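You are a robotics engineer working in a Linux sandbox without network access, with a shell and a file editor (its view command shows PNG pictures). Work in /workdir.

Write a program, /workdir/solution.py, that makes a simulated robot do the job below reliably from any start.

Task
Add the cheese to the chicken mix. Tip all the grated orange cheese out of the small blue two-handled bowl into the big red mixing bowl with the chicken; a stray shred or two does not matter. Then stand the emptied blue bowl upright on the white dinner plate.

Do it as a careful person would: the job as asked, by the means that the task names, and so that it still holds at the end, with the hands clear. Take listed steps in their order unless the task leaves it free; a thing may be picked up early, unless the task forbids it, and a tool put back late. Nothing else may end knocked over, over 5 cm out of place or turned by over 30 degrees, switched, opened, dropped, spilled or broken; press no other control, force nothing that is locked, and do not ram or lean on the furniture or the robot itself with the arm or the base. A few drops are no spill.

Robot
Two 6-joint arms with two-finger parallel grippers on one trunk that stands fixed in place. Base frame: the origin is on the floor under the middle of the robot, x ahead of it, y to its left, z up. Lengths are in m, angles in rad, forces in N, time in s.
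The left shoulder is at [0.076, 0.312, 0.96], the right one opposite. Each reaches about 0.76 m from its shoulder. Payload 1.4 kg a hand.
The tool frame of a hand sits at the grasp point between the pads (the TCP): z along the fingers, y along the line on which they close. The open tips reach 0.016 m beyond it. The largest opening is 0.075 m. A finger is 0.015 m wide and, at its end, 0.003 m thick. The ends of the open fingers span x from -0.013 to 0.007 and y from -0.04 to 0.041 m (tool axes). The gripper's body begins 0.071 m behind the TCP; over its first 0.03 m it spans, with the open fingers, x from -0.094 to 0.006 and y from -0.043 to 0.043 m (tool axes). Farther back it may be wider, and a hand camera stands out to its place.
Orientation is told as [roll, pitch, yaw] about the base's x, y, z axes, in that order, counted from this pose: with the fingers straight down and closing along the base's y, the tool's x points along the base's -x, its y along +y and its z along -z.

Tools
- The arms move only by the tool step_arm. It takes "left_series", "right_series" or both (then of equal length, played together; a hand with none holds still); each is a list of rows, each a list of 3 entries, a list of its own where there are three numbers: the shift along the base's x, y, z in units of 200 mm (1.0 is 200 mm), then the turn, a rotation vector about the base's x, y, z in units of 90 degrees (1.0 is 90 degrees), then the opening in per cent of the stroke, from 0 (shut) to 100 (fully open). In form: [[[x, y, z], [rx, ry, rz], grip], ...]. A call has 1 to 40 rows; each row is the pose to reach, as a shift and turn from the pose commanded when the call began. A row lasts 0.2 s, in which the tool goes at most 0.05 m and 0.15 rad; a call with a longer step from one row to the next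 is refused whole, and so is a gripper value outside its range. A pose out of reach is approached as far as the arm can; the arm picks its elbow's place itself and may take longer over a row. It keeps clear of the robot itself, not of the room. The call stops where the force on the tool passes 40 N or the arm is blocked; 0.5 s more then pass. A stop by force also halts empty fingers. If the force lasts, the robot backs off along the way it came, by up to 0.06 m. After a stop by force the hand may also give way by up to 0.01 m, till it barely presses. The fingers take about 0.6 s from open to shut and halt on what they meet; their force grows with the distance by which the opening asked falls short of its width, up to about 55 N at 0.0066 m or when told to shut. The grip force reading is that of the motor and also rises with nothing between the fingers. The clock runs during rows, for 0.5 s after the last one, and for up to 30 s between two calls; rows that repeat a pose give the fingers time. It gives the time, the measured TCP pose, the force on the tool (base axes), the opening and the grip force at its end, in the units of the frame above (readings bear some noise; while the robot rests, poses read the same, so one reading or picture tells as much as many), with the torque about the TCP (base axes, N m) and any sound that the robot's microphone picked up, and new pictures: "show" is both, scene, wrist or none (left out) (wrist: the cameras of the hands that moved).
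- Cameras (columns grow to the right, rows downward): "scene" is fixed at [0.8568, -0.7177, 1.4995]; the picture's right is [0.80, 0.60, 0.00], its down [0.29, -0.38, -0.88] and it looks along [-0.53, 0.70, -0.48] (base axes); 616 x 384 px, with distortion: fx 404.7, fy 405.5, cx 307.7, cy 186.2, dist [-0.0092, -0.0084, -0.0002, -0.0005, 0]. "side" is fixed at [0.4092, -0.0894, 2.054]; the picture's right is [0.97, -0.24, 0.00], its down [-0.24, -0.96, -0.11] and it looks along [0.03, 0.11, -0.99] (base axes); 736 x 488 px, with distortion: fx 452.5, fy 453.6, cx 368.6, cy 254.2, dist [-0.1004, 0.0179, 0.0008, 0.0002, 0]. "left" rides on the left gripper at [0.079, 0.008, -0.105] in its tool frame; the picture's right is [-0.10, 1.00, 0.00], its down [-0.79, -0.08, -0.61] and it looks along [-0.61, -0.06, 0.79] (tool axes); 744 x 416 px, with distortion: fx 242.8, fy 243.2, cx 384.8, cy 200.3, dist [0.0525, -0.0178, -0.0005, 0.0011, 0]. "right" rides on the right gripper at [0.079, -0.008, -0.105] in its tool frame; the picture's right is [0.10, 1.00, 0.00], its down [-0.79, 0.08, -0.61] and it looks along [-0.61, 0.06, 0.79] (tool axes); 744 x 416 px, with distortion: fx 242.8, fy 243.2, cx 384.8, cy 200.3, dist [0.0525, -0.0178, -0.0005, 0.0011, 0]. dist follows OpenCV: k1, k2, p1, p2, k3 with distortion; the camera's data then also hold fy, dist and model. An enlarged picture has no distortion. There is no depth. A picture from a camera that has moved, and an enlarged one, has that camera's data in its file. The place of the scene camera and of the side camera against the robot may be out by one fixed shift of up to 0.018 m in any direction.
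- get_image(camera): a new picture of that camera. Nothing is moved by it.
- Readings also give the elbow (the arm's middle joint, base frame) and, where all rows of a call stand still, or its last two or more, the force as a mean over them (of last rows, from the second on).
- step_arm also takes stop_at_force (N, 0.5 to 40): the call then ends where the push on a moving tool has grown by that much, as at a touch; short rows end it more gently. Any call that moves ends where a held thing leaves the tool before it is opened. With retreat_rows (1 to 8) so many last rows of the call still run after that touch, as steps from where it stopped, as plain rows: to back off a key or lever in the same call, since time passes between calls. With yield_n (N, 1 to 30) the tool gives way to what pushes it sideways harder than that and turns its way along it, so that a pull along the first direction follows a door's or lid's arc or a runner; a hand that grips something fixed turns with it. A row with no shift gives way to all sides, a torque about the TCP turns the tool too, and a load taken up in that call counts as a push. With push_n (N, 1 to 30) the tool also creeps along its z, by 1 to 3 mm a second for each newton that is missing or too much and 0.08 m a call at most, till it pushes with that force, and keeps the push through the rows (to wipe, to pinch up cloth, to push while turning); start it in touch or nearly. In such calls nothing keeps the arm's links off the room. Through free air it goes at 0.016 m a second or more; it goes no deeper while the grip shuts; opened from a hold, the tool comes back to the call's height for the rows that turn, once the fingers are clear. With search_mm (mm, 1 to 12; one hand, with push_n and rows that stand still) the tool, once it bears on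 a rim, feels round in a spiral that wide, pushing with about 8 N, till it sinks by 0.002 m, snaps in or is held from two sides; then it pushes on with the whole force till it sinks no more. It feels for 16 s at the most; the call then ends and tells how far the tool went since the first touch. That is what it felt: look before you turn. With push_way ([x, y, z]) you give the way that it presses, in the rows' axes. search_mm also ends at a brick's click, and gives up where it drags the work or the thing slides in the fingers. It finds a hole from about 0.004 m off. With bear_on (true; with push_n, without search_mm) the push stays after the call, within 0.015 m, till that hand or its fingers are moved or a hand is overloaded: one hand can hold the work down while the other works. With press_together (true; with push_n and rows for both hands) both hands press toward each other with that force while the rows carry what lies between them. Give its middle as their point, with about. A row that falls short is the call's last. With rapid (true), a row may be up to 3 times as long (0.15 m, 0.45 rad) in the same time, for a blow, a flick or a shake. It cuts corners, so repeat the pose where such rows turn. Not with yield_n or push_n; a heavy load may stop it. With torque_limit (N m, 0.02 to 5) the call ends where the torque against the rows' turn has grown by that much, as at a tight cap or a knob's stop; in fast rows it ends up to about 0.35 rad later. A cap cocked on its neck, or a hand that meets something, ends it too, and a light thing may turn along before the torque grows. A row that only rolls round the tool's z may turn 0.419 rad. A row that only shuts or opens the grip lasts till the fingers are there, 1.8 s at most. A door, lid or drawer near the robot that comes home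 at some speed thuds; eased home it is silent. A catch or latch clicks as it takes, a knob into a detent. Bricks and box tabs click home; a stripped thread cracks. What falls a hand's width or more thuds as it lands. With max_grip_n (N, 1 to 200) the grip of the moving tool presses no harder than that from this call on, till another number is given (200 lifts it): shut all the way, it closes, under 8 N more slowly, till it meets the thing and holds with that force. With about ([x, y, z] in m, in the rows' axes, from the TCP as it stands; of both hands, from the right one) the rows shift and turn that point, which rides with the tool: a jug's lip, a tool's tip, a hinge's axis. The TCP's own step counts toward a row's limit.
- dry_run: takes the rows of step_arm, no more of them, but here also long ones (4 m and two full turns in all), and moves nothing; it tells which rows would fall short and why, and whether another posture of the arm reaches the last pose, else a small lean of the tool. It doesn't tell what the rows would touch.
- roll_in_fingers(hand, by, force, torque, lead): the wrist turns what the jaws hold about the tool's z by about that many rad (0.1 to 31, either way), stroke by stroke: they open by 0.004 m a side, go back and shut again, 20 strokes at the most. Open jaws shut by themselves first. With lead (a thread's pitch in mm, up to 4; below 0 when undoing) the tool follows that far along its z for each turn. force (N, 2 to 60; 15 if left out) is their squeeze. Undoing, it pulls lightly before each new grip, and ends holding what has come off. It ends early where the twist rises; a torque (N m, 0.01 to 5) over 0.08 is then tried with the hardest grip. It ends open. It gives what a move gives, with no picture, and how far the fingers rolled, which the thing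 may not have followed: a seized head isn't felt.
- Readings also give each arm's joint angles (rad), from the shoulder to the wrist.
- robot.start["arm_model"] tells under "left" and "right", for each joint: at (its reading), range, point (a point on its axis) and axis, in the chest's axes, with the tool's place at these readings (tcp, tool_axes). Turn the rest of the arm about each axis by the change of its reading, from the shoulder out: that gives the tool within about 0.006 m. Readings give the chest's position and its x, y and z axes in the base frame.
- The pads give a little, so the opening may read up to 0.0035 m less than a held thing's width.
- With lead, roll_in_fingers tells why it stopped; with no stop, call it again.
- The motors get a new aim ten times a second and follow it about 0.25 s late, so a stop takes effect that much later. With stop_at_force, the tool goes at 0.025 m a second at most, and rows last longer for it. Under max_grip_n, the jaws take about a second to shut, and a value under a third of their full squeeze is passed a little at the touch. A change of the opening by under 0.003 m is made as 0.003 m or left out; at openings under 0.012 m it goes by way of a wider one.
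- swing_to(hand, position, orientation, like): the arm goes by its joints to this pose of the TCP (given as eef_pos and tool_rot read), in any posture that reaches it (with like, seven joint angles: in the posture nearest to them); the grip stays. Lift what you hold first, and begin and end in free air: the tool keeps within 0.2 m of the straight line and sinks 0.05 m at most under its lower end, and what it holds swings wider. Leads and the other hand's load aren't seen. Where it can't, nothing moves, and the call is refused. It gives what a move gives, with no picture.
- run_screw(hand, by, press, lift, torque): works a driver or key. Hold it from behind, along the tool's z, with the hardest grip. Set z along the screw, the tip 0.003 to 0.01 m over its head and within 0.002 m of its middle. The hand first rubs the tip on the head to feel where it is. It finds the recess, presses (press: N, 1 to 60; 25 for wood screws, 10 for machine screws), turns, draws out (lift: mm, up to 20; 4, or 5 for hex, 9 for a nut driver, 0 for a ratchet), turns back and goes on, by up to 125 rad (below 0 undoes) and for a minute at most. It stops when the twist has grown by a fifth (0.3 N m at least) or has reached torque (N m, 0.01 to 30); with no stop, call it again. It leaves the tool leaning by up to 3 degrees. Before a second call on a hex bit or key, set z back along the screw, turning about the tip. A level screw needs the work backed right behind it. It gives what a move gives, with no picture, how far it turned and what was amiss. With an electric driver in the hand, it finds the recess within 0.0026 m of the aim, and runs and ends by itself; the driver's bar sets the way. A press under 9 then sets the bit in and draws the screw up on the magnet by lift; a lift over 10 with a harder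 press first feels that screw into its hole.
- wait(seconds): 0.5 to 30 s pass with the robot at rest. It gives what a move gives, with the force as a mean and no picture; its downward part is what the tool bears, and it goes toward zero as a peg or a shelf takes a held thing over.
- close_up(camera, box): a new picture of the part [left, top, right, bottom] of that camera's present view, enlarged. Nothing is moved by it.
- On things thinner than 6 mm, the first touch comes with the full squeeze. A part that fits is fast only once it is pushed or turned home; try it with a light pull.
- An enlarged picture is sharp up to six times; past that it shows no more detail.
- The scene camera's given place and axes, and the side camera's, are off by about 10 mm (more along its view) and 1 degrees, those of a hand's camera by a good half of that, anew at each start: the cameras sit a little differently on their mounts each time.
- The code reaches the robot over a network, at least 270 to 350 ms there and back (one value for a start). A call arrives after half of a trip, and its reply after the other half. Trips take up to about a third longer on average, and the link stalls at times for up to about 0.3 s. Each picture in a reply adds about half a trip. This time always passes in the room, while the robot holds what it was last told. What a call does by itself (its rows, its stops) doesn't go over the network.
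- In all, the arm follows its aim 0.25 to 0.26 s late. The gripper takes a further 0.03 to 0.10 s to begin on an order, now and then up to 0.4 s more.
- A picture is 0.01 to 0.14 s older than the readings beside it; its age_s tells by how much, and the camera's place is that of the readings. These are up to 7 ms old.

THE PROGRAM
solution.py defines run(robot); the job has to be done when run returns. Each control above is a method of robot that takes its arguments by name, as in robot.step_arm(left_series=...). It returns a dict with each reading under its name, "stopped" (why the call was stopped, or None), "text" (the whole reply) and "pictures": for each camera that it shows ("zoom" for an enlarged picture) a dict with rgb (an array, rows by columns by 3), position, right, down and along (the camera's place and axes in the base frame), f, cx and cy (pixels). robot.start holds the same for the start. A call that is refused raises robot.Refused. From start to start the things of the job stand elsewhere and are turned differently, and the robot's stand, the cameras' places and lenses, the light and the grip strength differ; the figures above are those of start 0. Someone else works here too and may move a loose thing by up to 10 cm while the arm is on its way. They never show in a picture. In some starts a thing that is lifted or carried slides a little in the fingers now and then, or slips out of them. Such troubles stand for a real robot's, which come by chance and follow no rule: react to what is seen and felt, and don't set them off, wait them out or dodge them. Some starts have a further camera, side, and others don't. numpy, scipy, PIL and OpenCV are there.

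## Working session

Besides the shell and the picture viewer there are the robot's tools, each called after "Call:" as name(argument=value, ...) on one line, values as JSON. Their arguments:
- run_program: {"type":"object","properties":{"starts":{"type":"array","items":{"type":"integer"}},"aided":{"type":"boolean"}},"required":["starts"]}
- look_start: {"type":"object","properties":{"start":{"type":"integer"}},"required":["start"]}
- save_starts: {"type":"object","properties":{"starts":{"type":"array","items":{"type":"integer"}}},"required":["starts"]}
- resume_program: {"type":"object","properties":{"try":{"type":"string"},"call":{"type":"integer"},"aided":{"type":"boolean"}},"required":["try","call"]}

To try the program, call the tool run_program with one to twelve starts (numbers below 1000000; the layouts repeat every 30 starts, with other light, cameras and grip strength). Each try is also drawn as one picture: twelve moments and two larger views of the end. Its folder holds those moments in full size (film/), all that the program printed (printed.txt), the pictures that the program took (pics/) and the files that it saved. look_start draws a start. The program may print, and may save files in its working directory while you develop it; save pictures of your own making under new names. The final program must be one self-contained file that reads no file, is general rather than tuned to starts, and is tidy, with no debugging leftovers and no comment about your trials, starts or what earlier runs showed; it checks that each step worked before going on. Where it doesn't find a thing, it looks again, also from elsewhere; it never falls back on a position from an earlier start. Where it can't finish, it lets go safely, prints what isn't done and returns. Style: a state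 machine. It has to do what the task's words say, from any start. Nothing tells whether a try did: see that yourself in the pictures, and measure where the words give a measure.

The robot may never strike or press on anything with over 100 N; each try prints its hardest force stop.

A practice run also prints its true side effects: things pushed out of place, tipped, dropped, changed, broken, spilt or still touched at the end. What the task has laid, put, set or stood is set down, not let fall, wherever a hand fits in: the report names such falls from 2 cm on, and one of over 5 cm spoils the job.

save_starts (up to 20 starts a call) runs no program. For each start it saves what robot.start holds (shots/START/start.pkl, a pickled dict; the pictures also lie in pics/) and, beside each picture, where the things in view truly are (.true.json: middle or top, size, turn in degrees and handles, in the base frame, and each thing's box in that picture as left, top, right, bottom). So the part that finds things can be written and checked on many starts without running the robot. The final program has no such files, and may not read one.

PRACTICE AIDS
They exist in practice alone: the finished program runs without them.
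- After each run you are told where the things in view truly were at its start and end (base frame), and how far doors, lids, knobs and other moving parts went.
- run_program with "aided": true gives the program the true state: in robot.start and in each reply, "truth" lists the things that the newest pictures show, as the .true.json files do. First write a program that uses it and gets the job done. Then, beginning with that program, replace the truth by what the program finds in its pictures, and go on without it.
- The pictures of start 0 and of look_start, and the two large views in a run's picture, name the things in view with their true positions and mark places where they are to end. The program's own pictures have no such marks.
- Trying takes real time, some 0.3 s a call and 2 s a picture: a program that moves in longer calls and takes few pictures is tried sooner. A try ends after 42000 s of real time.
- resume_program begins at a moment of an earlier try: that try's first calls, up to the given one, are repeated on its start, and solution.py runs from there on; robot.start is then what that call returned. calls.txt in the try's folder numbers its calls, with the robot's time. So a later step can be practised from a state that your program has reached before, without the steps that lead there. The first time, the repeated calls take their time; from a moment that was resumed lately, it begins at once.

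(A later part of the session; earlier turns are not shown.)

View /workdir/view/a.png

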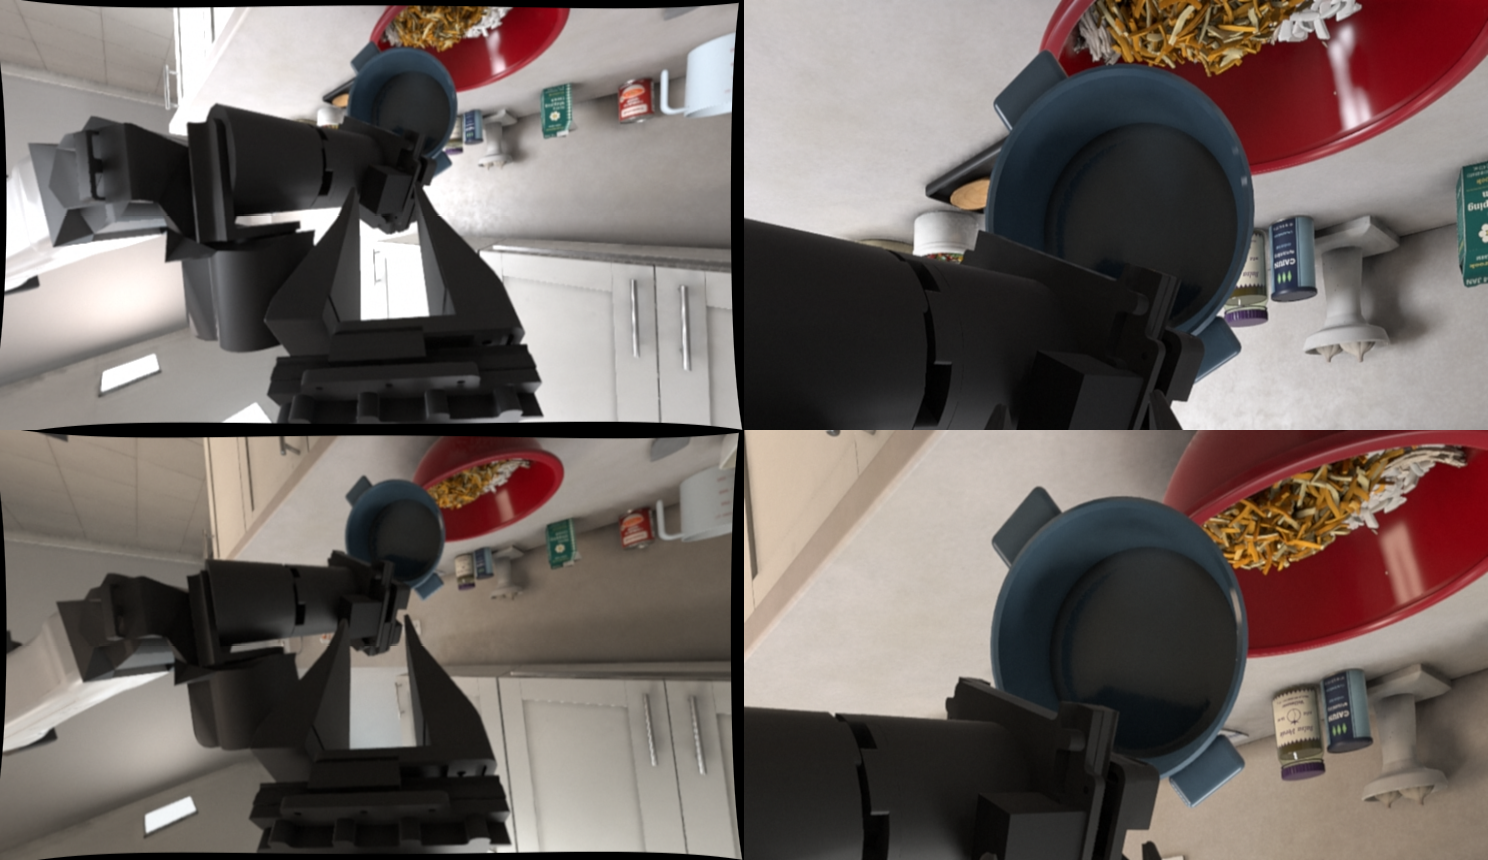

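```bash
cd /workdir; ls; ls dev; cat mk.sh; wc -l dev/*.py; cat dev/core.py
```

```text
an1.py
an2.py
an3.py
an4.py
an5.py
an6.py
an7.py
an8.py
an9.py
chk.py
dev
exp2.py
exp_head.py
fitk.py
gap.py
kin.py
lib.py
lst.py
meas.py
mk.sh
mont.py
pics
runs
shots
solution.py
start0
t1.py
t2.py
t3.py
t4.py
t5.py
t6.py
t7.py
tips.py
tips2.py
view
vw.py
core.py
e1.py
e2.py
e3.py
harness.py
task.py
vision.py
#!/bin/bash
cd /workdir
if [ "$1" = final ]; then cat dev/core.py dev/vision.py dev/task.py > solution.py; else cat dev/core.py dev/vision.py dev/task.py dev/harness.py > solution.py; fi
python -c "import ast;ast.parse(open('solution.py').read())" && wc -l solution.py
  218 dev/core.py
   73 dev/e1.py
   23 dev/e2.py
   33 dev/e3.py
   64 dev/harness.py
  485 dev/task.py
  315 dev/vision.py
 1211 total
import copy
from collections import Counter
from dataclasses import dataclass

import cv2
import numpy as np
from scipy.optimize import least_squares
from scipy.spatial.transform import Rotation

rad = np.radians
UP = np.array([0.0, 0.0, 1.0])

# ---------------------------------------------------------------- geometry

FINGERS_DOWN = np.diag([-1.0, 1.0, -1.0])


def rot(vector):
    return cv2.Rodrigues(np.asarray(vector, float))[0]


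def rotvec(matrix):
    return Rotation.from_matrix(matrix).as_rotvec()


def level(azimuth):
    return np.array([np.cos(azimuth), np.sin(azimuth), 0.0])


def unit(vector):
    return vector / np.linalg.norm(vector)


def wrap(angle, period=2 * np.pi):
    return (angle + period / 2) % period - period / 2


def tool_axes(heading, lean):
    """Fingers pointing down, then leant forward toward the heading."""
    return rot(UP * heading) @ rot([0, -lean, 0]) @ FINGERS_DOWN


# ---------------------------------------------------------------- arms

UPPER_ARM, FOREARM, WRIST_LINK, ELBOW_BEND = 0.264, 0.2523, 0.074, 0.24
SHOULDER_OFFSET = 0.02
TCP_FROM_WRIST = np.array([0.0441, 0.0, 0.1662])
JOINT_LOW = np.array([-2.55, -1.51, 0.36, -1.51, 0.06, -2.03])
JOINT_HIGH = np.array([2.99, 2.03, 3.02, 1.52, 3.08, 2.03])
STIFFNESS = np.array([80.0, 80.0, 80.0, 10.0, 10.0, 10.0])
MOST_ROWS = 40


class Upset(Exception):
    """A step did not go as it should."""


class Arm:
    """One arm. `goal` is the posture it should have; `aim` is the pose last
    commanded, which leads the goal by as much as the soft joints sag."""

    def __init__(self, robot, side):
        self.robot, self.side = robot, side
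        self.sign = 1 if side == "right" else -1
        self.base = np.array([0.06, -0.3 * self.sign, 0.96])
        self.reply = robot.start
        self.aim = self.pose
        self.goal = self.joints
        self.trim = np.zeros(6)
        self.grip = 100
        self.load, self.load_at = 0.0, np.zeros(3)
        self.camera_shift = np.zeros(3)
        self.held = None

    @property
    def pose(self):
        turn = Rotation.from_euler("xyz", self.reply[self.side + "_tool_rot"])
        return np.array(self.reply[self.side + "_eef_pos"]), turn.as_matrix() @ FINGERS_DOWN

    @property
    def joints(self):
        return self.solve(*self.pose)

    @property
    def opening(self):
        return self.reply[self.side + "_opening"]

    @property
    def holding(self):
        return self.held is not None and self.opening > 0.0012

    def chain(self, q):
        """TCP, tool axes, and a point on and the direction of each joint's axis."""
        s = self.sign
        plane = rot(UP * s * q[0])
        pitches = q[1], q[1] + q[2] - ELBOW_BEND, q[1] + q[2] + q[3]
        points = [self.base, self.base + plane[:, 0] * SHOULDER_OFFSET]
        for length, pitch in zip((UPPER_ARM, FOREARM, WRIST_LINK), pitches):
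            points.append(points[-1] + length * (plane[:, 0] * np.sin(pitch) + UP * np.cos(pitch)))
        wrist = plane @ rot([0, pitches[2], 0])
        axes = wrist @ rot([s * (q[4] - np.pi / 2), 0, 0]) @ rot(UP * s * q[5])
        turns = [s * UP, plane[:, 1], plane[:, 1], plane[:, 1], s * wrist[:, 0], s * axes[:, 2]]
        return points[-1] + axes @ TCP_FROM_WRIST, axes, np.array(points + points[-1:]), np.array(turns)

    def place(self, q):
        return self.chain(q)[:2]

    def solve(self, position, axes):
        """Joint angles for a pose; for one too far away, those of the stretched arm."""
        s = self.sign
        wrist = position - axes @ TCP_FROM_WRIST - self.base
        azimuth = np.arctan2(wrist[1], wrist[0])
        local = rot(-UP * azimuth) @ axes
        z = local[:, 2]
        pitch = (np.arctan2(z[0], z[2]) + 1.5) % (2 * np.pi) - 1.5
        out = np.hypot(wrist[0], wrist[1]) - SHOULDER_OFFSET - WRIST_LINK * np.sin(pitch)
        up = wrist[2] - WRIST_LINK * np.cos(pitch)
        bend = np.arccos(np.clip((out**2 + up**2 - UPPER_ARM**2 - FOREARM**2) / (2 * UPPER_ARM * FOREARM), -1, 1))
        shoulder = np.arctan2(out, up) - np.arctan2(FOREARM * np.sin(bend), UPPER_ARM + FOREARM * np.cos(bend))
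        elbow = bend + ELBOW_BEND
        x = np.array([np.cos(pitch), 0, -np.sin(pitch)])
        roll = np.arctan2(local[:, 0] @ np.cross(z, x), local[:, 0] @ x)
        return np.array([s * azimuth, shoulder, elbow, pitch - shoulder - elbow,
                         np.pi / 2 - s * np.arcsin(z[1]), s * roll])

    def sag(self, q):
        """How far each joint gives per newton of load."""
        position, axes, points, turns = self.chain(q)
        levers = np.cross(position + axes @ self.load_at - points, -UP)
        return np.sum(levers * turns, axis=1) / STIFFNESS

    def slack(self, q):
        """Room to the nearest joint limit, for the posture and for its command."""
        both = np.array([q, q - self.load * self.sag(q)])
        return min((both - JOINT_LOW).min(), (JOINT_HIGH - both).min())

    def felt_load(self):
        q = self.joints
        sag, weight = self.sag(q), np.array([0, 1, 1, 0.5, 0.5, 0.5])
        return float((weight * sag) @ (q - self.solve(*self.aim)) / ((weight * sag) @ sag))

    def follow(self, path, load=None, keep_trim=False, **options):
        """Pass through the postures, one a row, allowing for `load`: a new value or one for each posture."""
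        shares = np.minimum(np.arange(1, len(path) + 1) / min(len(path), 8), 1)
        loads = self.load if load is None else load
        loads = loads if np.ndim(loads) else self.load + shares * (loads - self.load)
        aims, last = [], self.solve(*self.aim)
        for q, share, load in zip(path, shares, loads):
            lead = self.trim * (1 if keep_trim else 1 - share) - load * self.sag(q)
            command = np.clip(q + lead, JOINT_LOW, JOINT_HIGH)
            (a, a_axes), (b, b_axes) = self.place(last), self.place(command)
            rows = 1 + int(max(np.linalg.norm(b - a) / 0.047, np.linalg.norm(rotvec(b_axes @ a_axes.T)) / 0.14))
            aims += [self.place(last + (command - last) * (k + 1) / rows) for k in range(rows)]
            last = command
        self.load = loads[-1]
        while aims:
            batch, aims = aims[:MOST_ROWS], aims[MOST_ROWS:]
            rows = [[list((p - self.aim[0]) / 0.2), list(rotvec(axes @ self.aim[1].T) / (np.pi / 2)), self.grip]
                    for p, axes in batch]
            self.reply = self.robot.step_arm(**{self.side + "_series": rows}, **options)
            trouble = self.reply["stopped"] or next((key for key in self.reply if "out of reach" in key), None)
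            if trouble:
                self.regain()
                raise Upset(trouble)
            self.aim = batch[-1]
        self.goal = path[-1]
        self.trim = self.trim * keep_trim

    def regain(self):
        """A stop leaves the command unknown: give a new one that keeps the arm where it is."""
        self.load *= self.holding
        self.goal, self.trim = self.joints, np.zeros(6)
        command = np.clip(self.goal - self.load * self.sag(self.goal), JOINT_LOW, JOINT_HIGH)
        self.aim = position, axes = self.place(command)
        self.reply = self.robot.swing_to(hand=self.side, position=list(position), like=list(np.insert(command, 2, 0)),
                                         orientation=list(Rotation.from_matrix(axes @ FINGERS_DOWN).as_euler("xyz")))

    def line(self, *poses, step=0.03, turn=0.08):
        """Postures along straight lines from the goal through the poses."""
        path, (a, a_axes) = [], self.place(self.goal)
        for b, b_axes in poses:
            b, swing = np.asarray(b, float), rotvec(b_axes @ a_axes.T)
            rows = 1 + int(max(np.linalg.norm(b - a) / step, np.linalg.norm(swing) / turn))
            path += [self.solve(a + (b - a) * k / rows, rot(swing * k / rows) @ a_axes) for k in range(1, rows + 1)]
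            a, a_axes = b, b_axes
        return path

    def sweep(self, *postures, rate=0.05):
        """Postures along straight lines in joint space from the goal through the given ones."""
        path, a = [], self.goal
        for b in postures:
            rows = 1 + int(np.abs(b - a).max() / rate)
            path += [a + (b - a) * k / rows for k in range(1, rows + 1)]
            a = b
        return path

    def move(self, *poses, step=0.03, turn=0.08, **options):
        path = self.line(*poses, step=step, turn=turn)
        self.follow(path + path[-1:], **options)

    def stay(self, rows=1, **options):
        self.follow([self.goal] * rows, keep_trim=True, **options)

    def set_grip(self, grip):
        self.grip = grip
        self.stay(4)

    def look(self):
        self.stay(show="wrist")
        return View(self.reply["pictures"][self.side], self.pose[1] @ self.camera_shift)

    def settle(self, within=0.002):
        """Take up what friction leaves between the arm and its goal."""
        for _ in range(3):
            if np.linalg.norm(self.pose[0] - self.place(self.goal)[0]) < within:
                return
            self.trim = self.trim + np.clip(0.8 * (self.goal - self.joints), -0.04, 0.04)
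            self.stay(2)
```

```bash
cd /workdir; cat dev/vision.py
```

```text
# ---------------------------------------------------------------- vision

COUNTER_Z = 0.91
CIRCLE = np.array([level(a) for a in np.linspace(0, 2 * np.pi, 72, endpoint=False)])
BEARINGS = np.array([level(a)[:2] for a in np.linspace(0, 2 * np.pi, 120, endpoint=False)])


@dataclass
class Shape:
    """A round vessel: rings of (radius, depth under the rim), its mouth's radius, its colour."""
    rings: tuple
    mouth: float
    colour: str

    @property
    def height(self):
        return self.rings[-1][1]


CHEESE_BOWL = Shape(((0.059, 0.0), (0.0565, 0.070), (0.0545, 0.072)), 0.0553, "blue")
MIXING_BOWL = Shape(((0.132, 0.0), (0.1365, 0.004), (0.103, 0.06), (0.093, 0.08), (0.072, 0.1), (0.045, 0.112)), 0.0, "red")
PLATE = Shape(((0.134, 0.0), (0.134, 0.003), (0.07, 0.025)), 0.0, "white")


def upright_on(axis):
    """The least turn that takes the vertical to the axis."""
    normal = np.cross(UP, axis)
    return rot(normal * np.arctan2(np.linalg.norm(normal), axis[2]) / (np.linalg.norm(normal) + 1e-12))


class View:
    """An undistorted picture with its camera, and its colours against the room's grey."""

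    def __init__(self, picture, shift=0.0):
        self.lens = np.array([[picture["f"], 0, picture["cx"]],
                              [0, picture.get("fy", picture["f"]), picture["cy"]], [0, 0, 1]])
        self.position = np.array(picture["position"]) + shift
        self.axes = np.array([picture["right"], picture["down"], picture["along"]])
        rgb = np.asarray(picture["rgb"], np.float32) + 8
        rgb = cv2.undistort(rgb, self.lens, np.array(picture.get("dist", [0.0] * 5)))
        self.valid = cv2.erode(np.uint8(rgb.min(axis=2) >= 7.9), np.ones((9, 9)), borderValue=0) > 0
        logs = np.log(cv2.GaussianBlur(np.maximum(rgb, 8), (0, 0), 0.9))
        light = logs.mean(axis=2)
        red, blue = logs[..., 0] - logs[..., 1], logs[..., 2] - logs[..., 1]
        grey = self.valid & (light > np.percentile(light, 40)) & (light < np.log(245)) & (np.hypot(red, blue) < 0.3)
        if not grey.any():
            grey = self.valid
        self.light, red, blue = (c - np.median(c[grey]) for c in (light, red, blue))
        self.tint = {"blue": np.clip(blue - red, 0, 0.35) * (blue < 0.5),
                     "red": np.clip(red / 3, 0, 0.35) * (blue > -0.2),
                     "orange": np.clip(-blue / 3, 0, 0.35) * (red > 0.05),
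                     "white": np.zeros_like(light)}

    def within(self, origin, axes):
        """The same view, told in another frame."""
        view = copy.copy(self)
        view.position, view.axes = (self.position - origin) @ axes, self.axes @ axes
        return view

    def hide(self, points):
        """Leave out what the convex body with these corners covers."""
        self.valid = self.valid & (cv2.dilate(np.uint8(self.hull(points)), np.ones((7, 7))) == 0)

    def mask(self, colour):
        mask = np.uint8((self.tint[colour] > 0.17) & self.valid)
        return cv2.morphologyEx(cv2.morphologyEx(mask, cv2.MORPH_CLOSE, np.ones((3, 3))), cv2.MORPH_OPEN, np.ones((2, 2)))

    def project(self, points):
        seen = (np.asarray(points) - self.position) @ self.axes.T @ self.lens.T
        return seen[..., :2] / np.maximum(seen[..., 2:], 0.01)

    def ray(self, pixel):
        return unit(self.axes.T @ np.linalg.solve(self.lens, [pixel[0], pixel[1], 1.0]))

    def hull(self, points):
        """Mask of the convex body with these corners."""
        mask = np.zeros(self.valid.shape, np.uint8)
        corners = np.clip(self.project(points), -5000, 5000).astype(np.float32)
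        cv2.fillConvexPoly(mask, np.round(cv2.convexHull(corners)).astype(np.int32), 1)
        return (mask > 0) & self.valid

    def sample(self, image, pixels):
        return cv2.remap(np.float32(image), np.float32(pixels), None, cv2.INTER_LINEAR)

    def slope(self, image, lines, normals):
        """The image's slope along each line of pixels, and across it."""
        dx, dy = (self.sample(cv2.Sobel(np.float32(image), -1, *d) / 8 * self.valid, lines) for d in ((1, 0), (0, 1)))
        return dx * normals[:, :1] + dy * normals[:, 1:], np.abs(dy * normals[:, :1] - dx * normals[:, 1:])


def camera_shift(arm, replies):
    """Where the hand's camera really sits against its open fingertips, in tool axes; None if unclear."""
    tips = np.array([[0.006, side * (arm.opening / 2 + 0.002), 0.016] for side in (-1, 1)])
    position, axes = arm.pose
    views = [View(reply["pictures"][arm.side]) for reply in replies]
    view = views[-1]
    expected = view.project(position + tips @ axes.T)
    across = unit(expected[1] - expected[0])
    found = []
    for side, pixel in zip((-1, 1), expected):
        wedge = np.array([[-2, 0], [-5, 16], [-5, 28], [21, 28], [2, 0]]) @ [side * across, [-across[1], across[0]]]
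        finger = np.zeros((81, 81), np.uint8)
        cv2.fillPoly(finger, [np.round(wedge + 40).astype(np.int32)], 1)
        around = cv2.dilate(finger, np.ones((7, 7))) - finger
        finger[62:] = around[62:] = 0
        kernel = np.float32(around / around.sum() - finger / finger.sum())
        corner = np.round(pixel).astype(int) - 32
        match = sum(cv2.filter2D(v.light, -1, kernel) for v in views)[corner[1]:corner[1] + 65, corner[0]:corner[0] + 65]
        found.append(corner + cv2.minMaxLoc(match)[3])
    fit = least_squares(lambda shift: (view.project(position + (tips - shift) @ axes.T) - found).ravel(), np.zeros(3))
    return fit.x if np.abs(fit.fun).max() < 4 and np.linalg.norm(fit.x) < 0.03 else None


@dataclass
class Body:
    """A vessel's place: its rim's middle and its axis. `support` is the share of its edges seen there."""
    shape: Shape
    centre: np.ndarray
    axis: np.ndarray
    support: float = 0.0

    def ring(self, radius, depth=0.0):
        return self.centre + radius * CIRCLE @ upright_on(self.axis).T - depth * self.axis

    def points(self):
        return np.vstack([self.ring(*ring) for ring in self.shape.rings])

    def moved(self, change):
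        """Shifted by the first three numbers and tilted by the last two."""
        return Body(self.shape, self.centre + change[:3], unit(upright_on(self.axis) @ [change[3], change[4], 1.0]))

    def handles(self, azimuth):
        """The corners of the cheese bowl's two handles, if they point along this azimuth."""
        box = np.array([[x, y, z] for x in (0.059, 0.076) for y in (-0.016, 0.016) for z in (-0.009, -0.019)])
        return [self.centre + box @ (upright_on(self.axis) @ rot(UP * a)).T for a in (azimuth, azimuth + np.pi)]

    def levelled(self, pivot, foot):
        """The place on the counter, once the camera's tilt about the pivot is taken out."""
        arm, rim = self.centre - pivot, foot + self.shape.height
        rows = np.array([[0, 1, 0.0], [-1, 0, 0], [arm[1], -arm[0], 0], [1, 0, 0], [0, 1, 0]])
        misses = np.array([-self.axis[0], -self.axis[1], rim - self.centre[2], 0, 0])
        weights = 1 / np.array([0.03, 0.03, 0.008, 0.06, 0.06])
        turn = np.linalg.lstsq(rows * weights[:, None], misses * weights, rcond=None)[0]
        return Body(self.shape, np.append((pivot + rot(turn) @ arm)[:2], rim), UP, self.support)

    def around(self, view, pixels, doubt):
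        """The body moved till its outline runs through most of these pixels."""
        def misfit(change, scale):
            reach = (view.project(self.moved(change).points()) @ BEARINGS.T).max(axis=0)
            gaps = (some @ BEARINGS.T - reach).max(axis=1)
            gaps = np.sign(gaps) * scale * np.sqrt(np.log1p((gaps / scale) ** 2))
            return np.concatenate([gaps * np.sqrt(8 / len(some)), change / doubt])

        some, change = pixels[::1 + len(pixels) // 200], np.zeros(5)
        for scale in (12, 5):
            change = least_squares(misfit, change, args=(scale,), x_scale=doubt, max_nfev=15).x
        return self.moved(change)

    def edges(self, view):
        """Points on the outline and the mouth, their outward normals in the picture, and which is which."""
        loops = [(self.points(), 1)]
        if self.shape.mouth and (view.position - self.centre) @ self.axis > 0.004:
            loops.append((self.ring(self.shape.mouth), -1))
        points, normals, kinds = [], [], []
        for loop, kind in loops:
            pixels = np.float32(np.clip(view.project(loop), -3000, 3000))
            order = cv2.convexHull(pixels, returnPoints=False)[:, 0]
            sides = pixels[np.roll(order, -1)] - pixels[order]
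            lengths = np.linalg.norm(sides, axis=1) + 1e-6
            steps = np.linspace(0, lengths.sum(), int(np.clip(lengths.sum() / 5, 60, 160)), endpoint=False)
            side = np.searchsorted(np.cumsum(lengths), steps, side="right")
            share = 1 - (np.cumsum(lengths)[side] - steps) / lengths[side]
            points.append(loop[order][side] + share[:, None] * (loop[np.roll(order, -1)] - loop[order])[side])
            normals.append(sides[side, ::-1] * [1, -1] / lengths[side, None])
            kinds.append(np.full(len(side), kind))
        return np.vstack(points), np.vstack(normals), np.concatenate(kinds)

    def snapped(self, view, doubt, reaches=(16, 6, 3)):
        """The body moved onto the picture's edges; `doubt` tells how far off it may be."""
        body, change, dice = self, np.zeros(5), np.random.default_rng(0)
        for reach in reaches:
            points, normals, kinds = body.edges(view)
            pixels = view.project(points)
            seen = view.sample(view.valid, pixels[:, None])[:, 0] > 0.99
            if seen.sum() < 25:
                return Body(self.shape, self.centre, self.axis)
            points, normals, kinds, pixels = points[seen], normals[seen], kinds[seen, None], pixels[seen]
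            offsets = np.arange(-reach - 2, reach + 2.1, 0.5)
            lines = pixels[:, None] + offsets[:, None] * normals[:, None]
            light, light_across = view.slope(view.light, lines, normals)
            tint, tint_across = view.slope(view.tint[self.shape.colour], lines, normals)
            strength = (np.maximum(np.where(kinds > 0, np.abs(light), light) - light_across, 0)
                        + np.maximum(-kinds * tint - tint_across, 0))
            peak = (strength >= np.roll(strength, 1, axis=1)) & (strength > np.roll(strength, -1, axis=1))
            peak[:, [0, -1]] = False
            weights = peak * strength**2 / (strength**2 + 0.015**2)
            best = np.argsort(-weights, axis=1)[:, :5]
            gaps, weights = offsets[best], np.take_along_axis(weights, best, axis=1)

            plane = upright_on(body.axis)
            ways = [np.eye(3)[k] for k in range(3)]
            ways += [np.cross(np.cross(body.axis, plane[:, k]), points - body.centre) for k in range(2)]
            gain = np.array([np.sum((view.project(points + 1e-4 * way) - pixels) * normals, axis=1) / 1e-4 for way in ways]).T
            worth, firm = 40 / len(points), np.diag(doubt**-2.0)
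            spread = np.linalg.inv(gain.T @ gain / len(points) * 12 / reach**2 + firm)
            steps = dice.multivariate_normal(np.zeros(5), spread, 60 if reach > 3 else 2)
            steps[0] = 0
            for width in (max(reach / 4, 1.0), max(reach / 6, 1.0), max(reach / 8, 1.0), 1.2, 1.0, 1.0, 1.0):
                match = weights * np.exp(-0.5 * ((gaps - (steps @ gain.T)[..., None]) / (1.3 * width)) ** 2)
                gap, match = gaps[np.arange(len(gaps)), match.argmax(axis=2)], match.max(axis=2)
                pull = match * worth / width**2
                steps = np.linalg.solve(np.einsum("sn,ni,nj->sij", pull, gain, gain) + firm,
                                        ((pull * gap) @ gain - firm @ change)[..., None])[..., 0]
            winner = np.argmax(1.7 * worth * match.sum(axis=1) - 0.5 * np.sum(((change + steps) / doubt) ** 2, axis=1))
            body, change = body.moved(steps[winner]), change + steps[winner]
            body.support = float(match[winner].mean())
        return body


def doubts(shift, tilt):
    return np.array([shift] * 3 + [tilt] * 2)


def blobs(view, mask):
    """For each patch of the mask: its middle, its area and its outline within the picture."""
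    inside = cv2.erode(np.uint8(view.valid), np.ones((5, 5))) > 0
    for outline in cv2.findContours(mask, cv2.RETR_EXTERNAL, cv2.CHAIN_APPROX_NONE)[0]:
        moments = cv2.moments(cv2.convexHull(outline))
        pixels = outline[:, 0]
        pixels = pixels[inside[pixels[:, 1], pixels[:, 0]]]
        if cv2.contourArea(outline) > 200 and len(pixels) > 30:
            yield np.array([moments["m10"], moments["m01"]]) / moments["m00"], moments["m00"], np.float64(pixels)


def standing(view, shape):
    """Vessels of this shape and colour that stand on the counter."""
    found = []
    for middle, area, pixels in blobs(view, view.mask(shape.colour)):
        ray = view.ray(middle)
        if ray[2] > -0.15:
            continue
        centre = view.position + ray * (COUNTER_Z + 0.6 * shape.height - view.position[2]) / ray[2]
        guess = Body(shape, centre + 0.4 * shape.height * UP, UP)
        if 0.3 < area / max(view.hull(guess.points()).sum(), 1) < 2.2:
            found.append(guess.around(view, pixels, doubts(0.04, 0.04)).snapped(view, doubts(0.02, 0.05), (10, 4, 3)))
    return found


def near(view, guess, doubt):
    """The vessel that covers most of the guess's outline, or None."""
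    inside = view.hull(guess.points())
    count, labels = cv2.connectedComponents(view.mask(guess.shape.colour))
    shares = np.bincount(labels[inside], minlength=count)
    shares[0] = 0
    if shares.max() < 0.15 * max(inside.sum(), 500):
        return None
    patches = [pixels for _, _, pixels in blobs(view, np.uint8(shares > 0.1 * shares.max())[labels])]
    if not patches:
        return None
    fits = [body.snapped(view, doubt) for body in (guess, guess.around(view, np.vstack(patches), doubt * [1, 1, 1, 0.4, 0.4]))]
    return max(fits, key=lambda body: body.support)


def plates(view):
    """Plates on the counter: rings of edges in a top view, white within."""
    cell, rim = 0.004, COUNTER_Z + PLATE.height
    grid = np.stack(np.meshgrid(np.arange(0.15, 1.0, cell), np.arange(-0.5, 0.85, cell), [rim]), axis=-1)[:, :, 0]
    pixels = view.project(grid)
    seen = cv2.erode(view.sample(view.valid, pixels), np.ones((5, 5))) > 0.99
    light = cv2.GaussianBlur(view.sample(view.light, pixels), (0, 0), 0.7)
    edge = (cv2.Sobel(light, -1, 1, 0) + 1j * cv2.Sobel(light, -1, 0, 1)) / 8
    edge = seen * edge**2 / (np.abs(edge) ** 2 + 0.012**2)
    white = np.float32(seen & (light > -0.35) & (view.sample(sum(view.tint.values()), pixels) < 0.2))
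    span = np.arange(-42, 43) * cell
    offset = span + 1j * span[:, None]
    disc = np.float32(np.abs(offset) < 0.11)
    whiteness = cv2.filter2D(white, -1, disc) / (cv2.filter2D(np.float32(seen), -1, disc) + 0.1 * disc.sum())
    votes = []
    for radius in np.arange(0.118, 0.155, 0.008):
        ring = np.exp(-0.5 * ((np.abs(offset) - radius) / 0.005) ** 2 + 2j * np.angle(offset))
        ring /= np.abs(ring).sum()
        votes.append(sum(cv2.filter2D(np.float32(part(edge)), -1, np.float32(part(ring))) for part in (np.real, np.imag)))
    votes, found = np.max(votes, axis=0) * (whiteness > 0.5), []
    for _ in range(3):
        best = grid[np.unravel_index(votes.argmax(), votes.shape)]
        if votes.max() > 0.08:
            plate = Body(PLATE, best, UP).snapped(view, doubts(0.025, 0.05))
            brim = view.hull(plate.ring(0.125)) & ~view.hull(plate.ring(0.095))
            if brim.any() and np.mean(sum(view.tint.values())[brim] > 0.2) < 0.25:
                found.append(plate)
        votes[np.linalg.norm(grid - best, axis=2) < 0.05] = 0
    return found


HANDLE_AZIMUTHS = rad(np.arange(0, 180, 5))


def handle_votes(view, bowl):
    """For each azimuth: how blue the picture is where the handles would stand out."""
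    free = cv2.dilate(np.uint8(view.hull(bowl.points())), np.ones((3, 3))) == 0
    blueness = (np.minimum(view.tint["blue"], 0.26) - 0.13) * free
    scale = np.sum((bowl.centre - view.position) ** 2)
    return np.array([scale * sum(blueness[view.hull(box)].sum() for box in bowl.handles(a)) for a in HANDLE_AZIMUTHS])


def sighting(view, shape, pivot):
    """The best vessel of this shape that stands upright within the arms' range, or None."""
    found = plates(view) if shape is PLATE else standing(view, shape)
    found = [body for body in found
             if body.support > (0.8 if shape is PLATE else 0.45) and body.axis[2] > 0.96
             and abs(body.centre[2] - COUNTER_Z - shape.height) < 0.02 + 0.13 * np.linalg.norm(body.centre - pivot)
             and 0.25 < body.centre[0] < 0.88 and abs(body.centre[1]) < 0.7]
    return max(found, key=lambda body: body.support, default=None)
```

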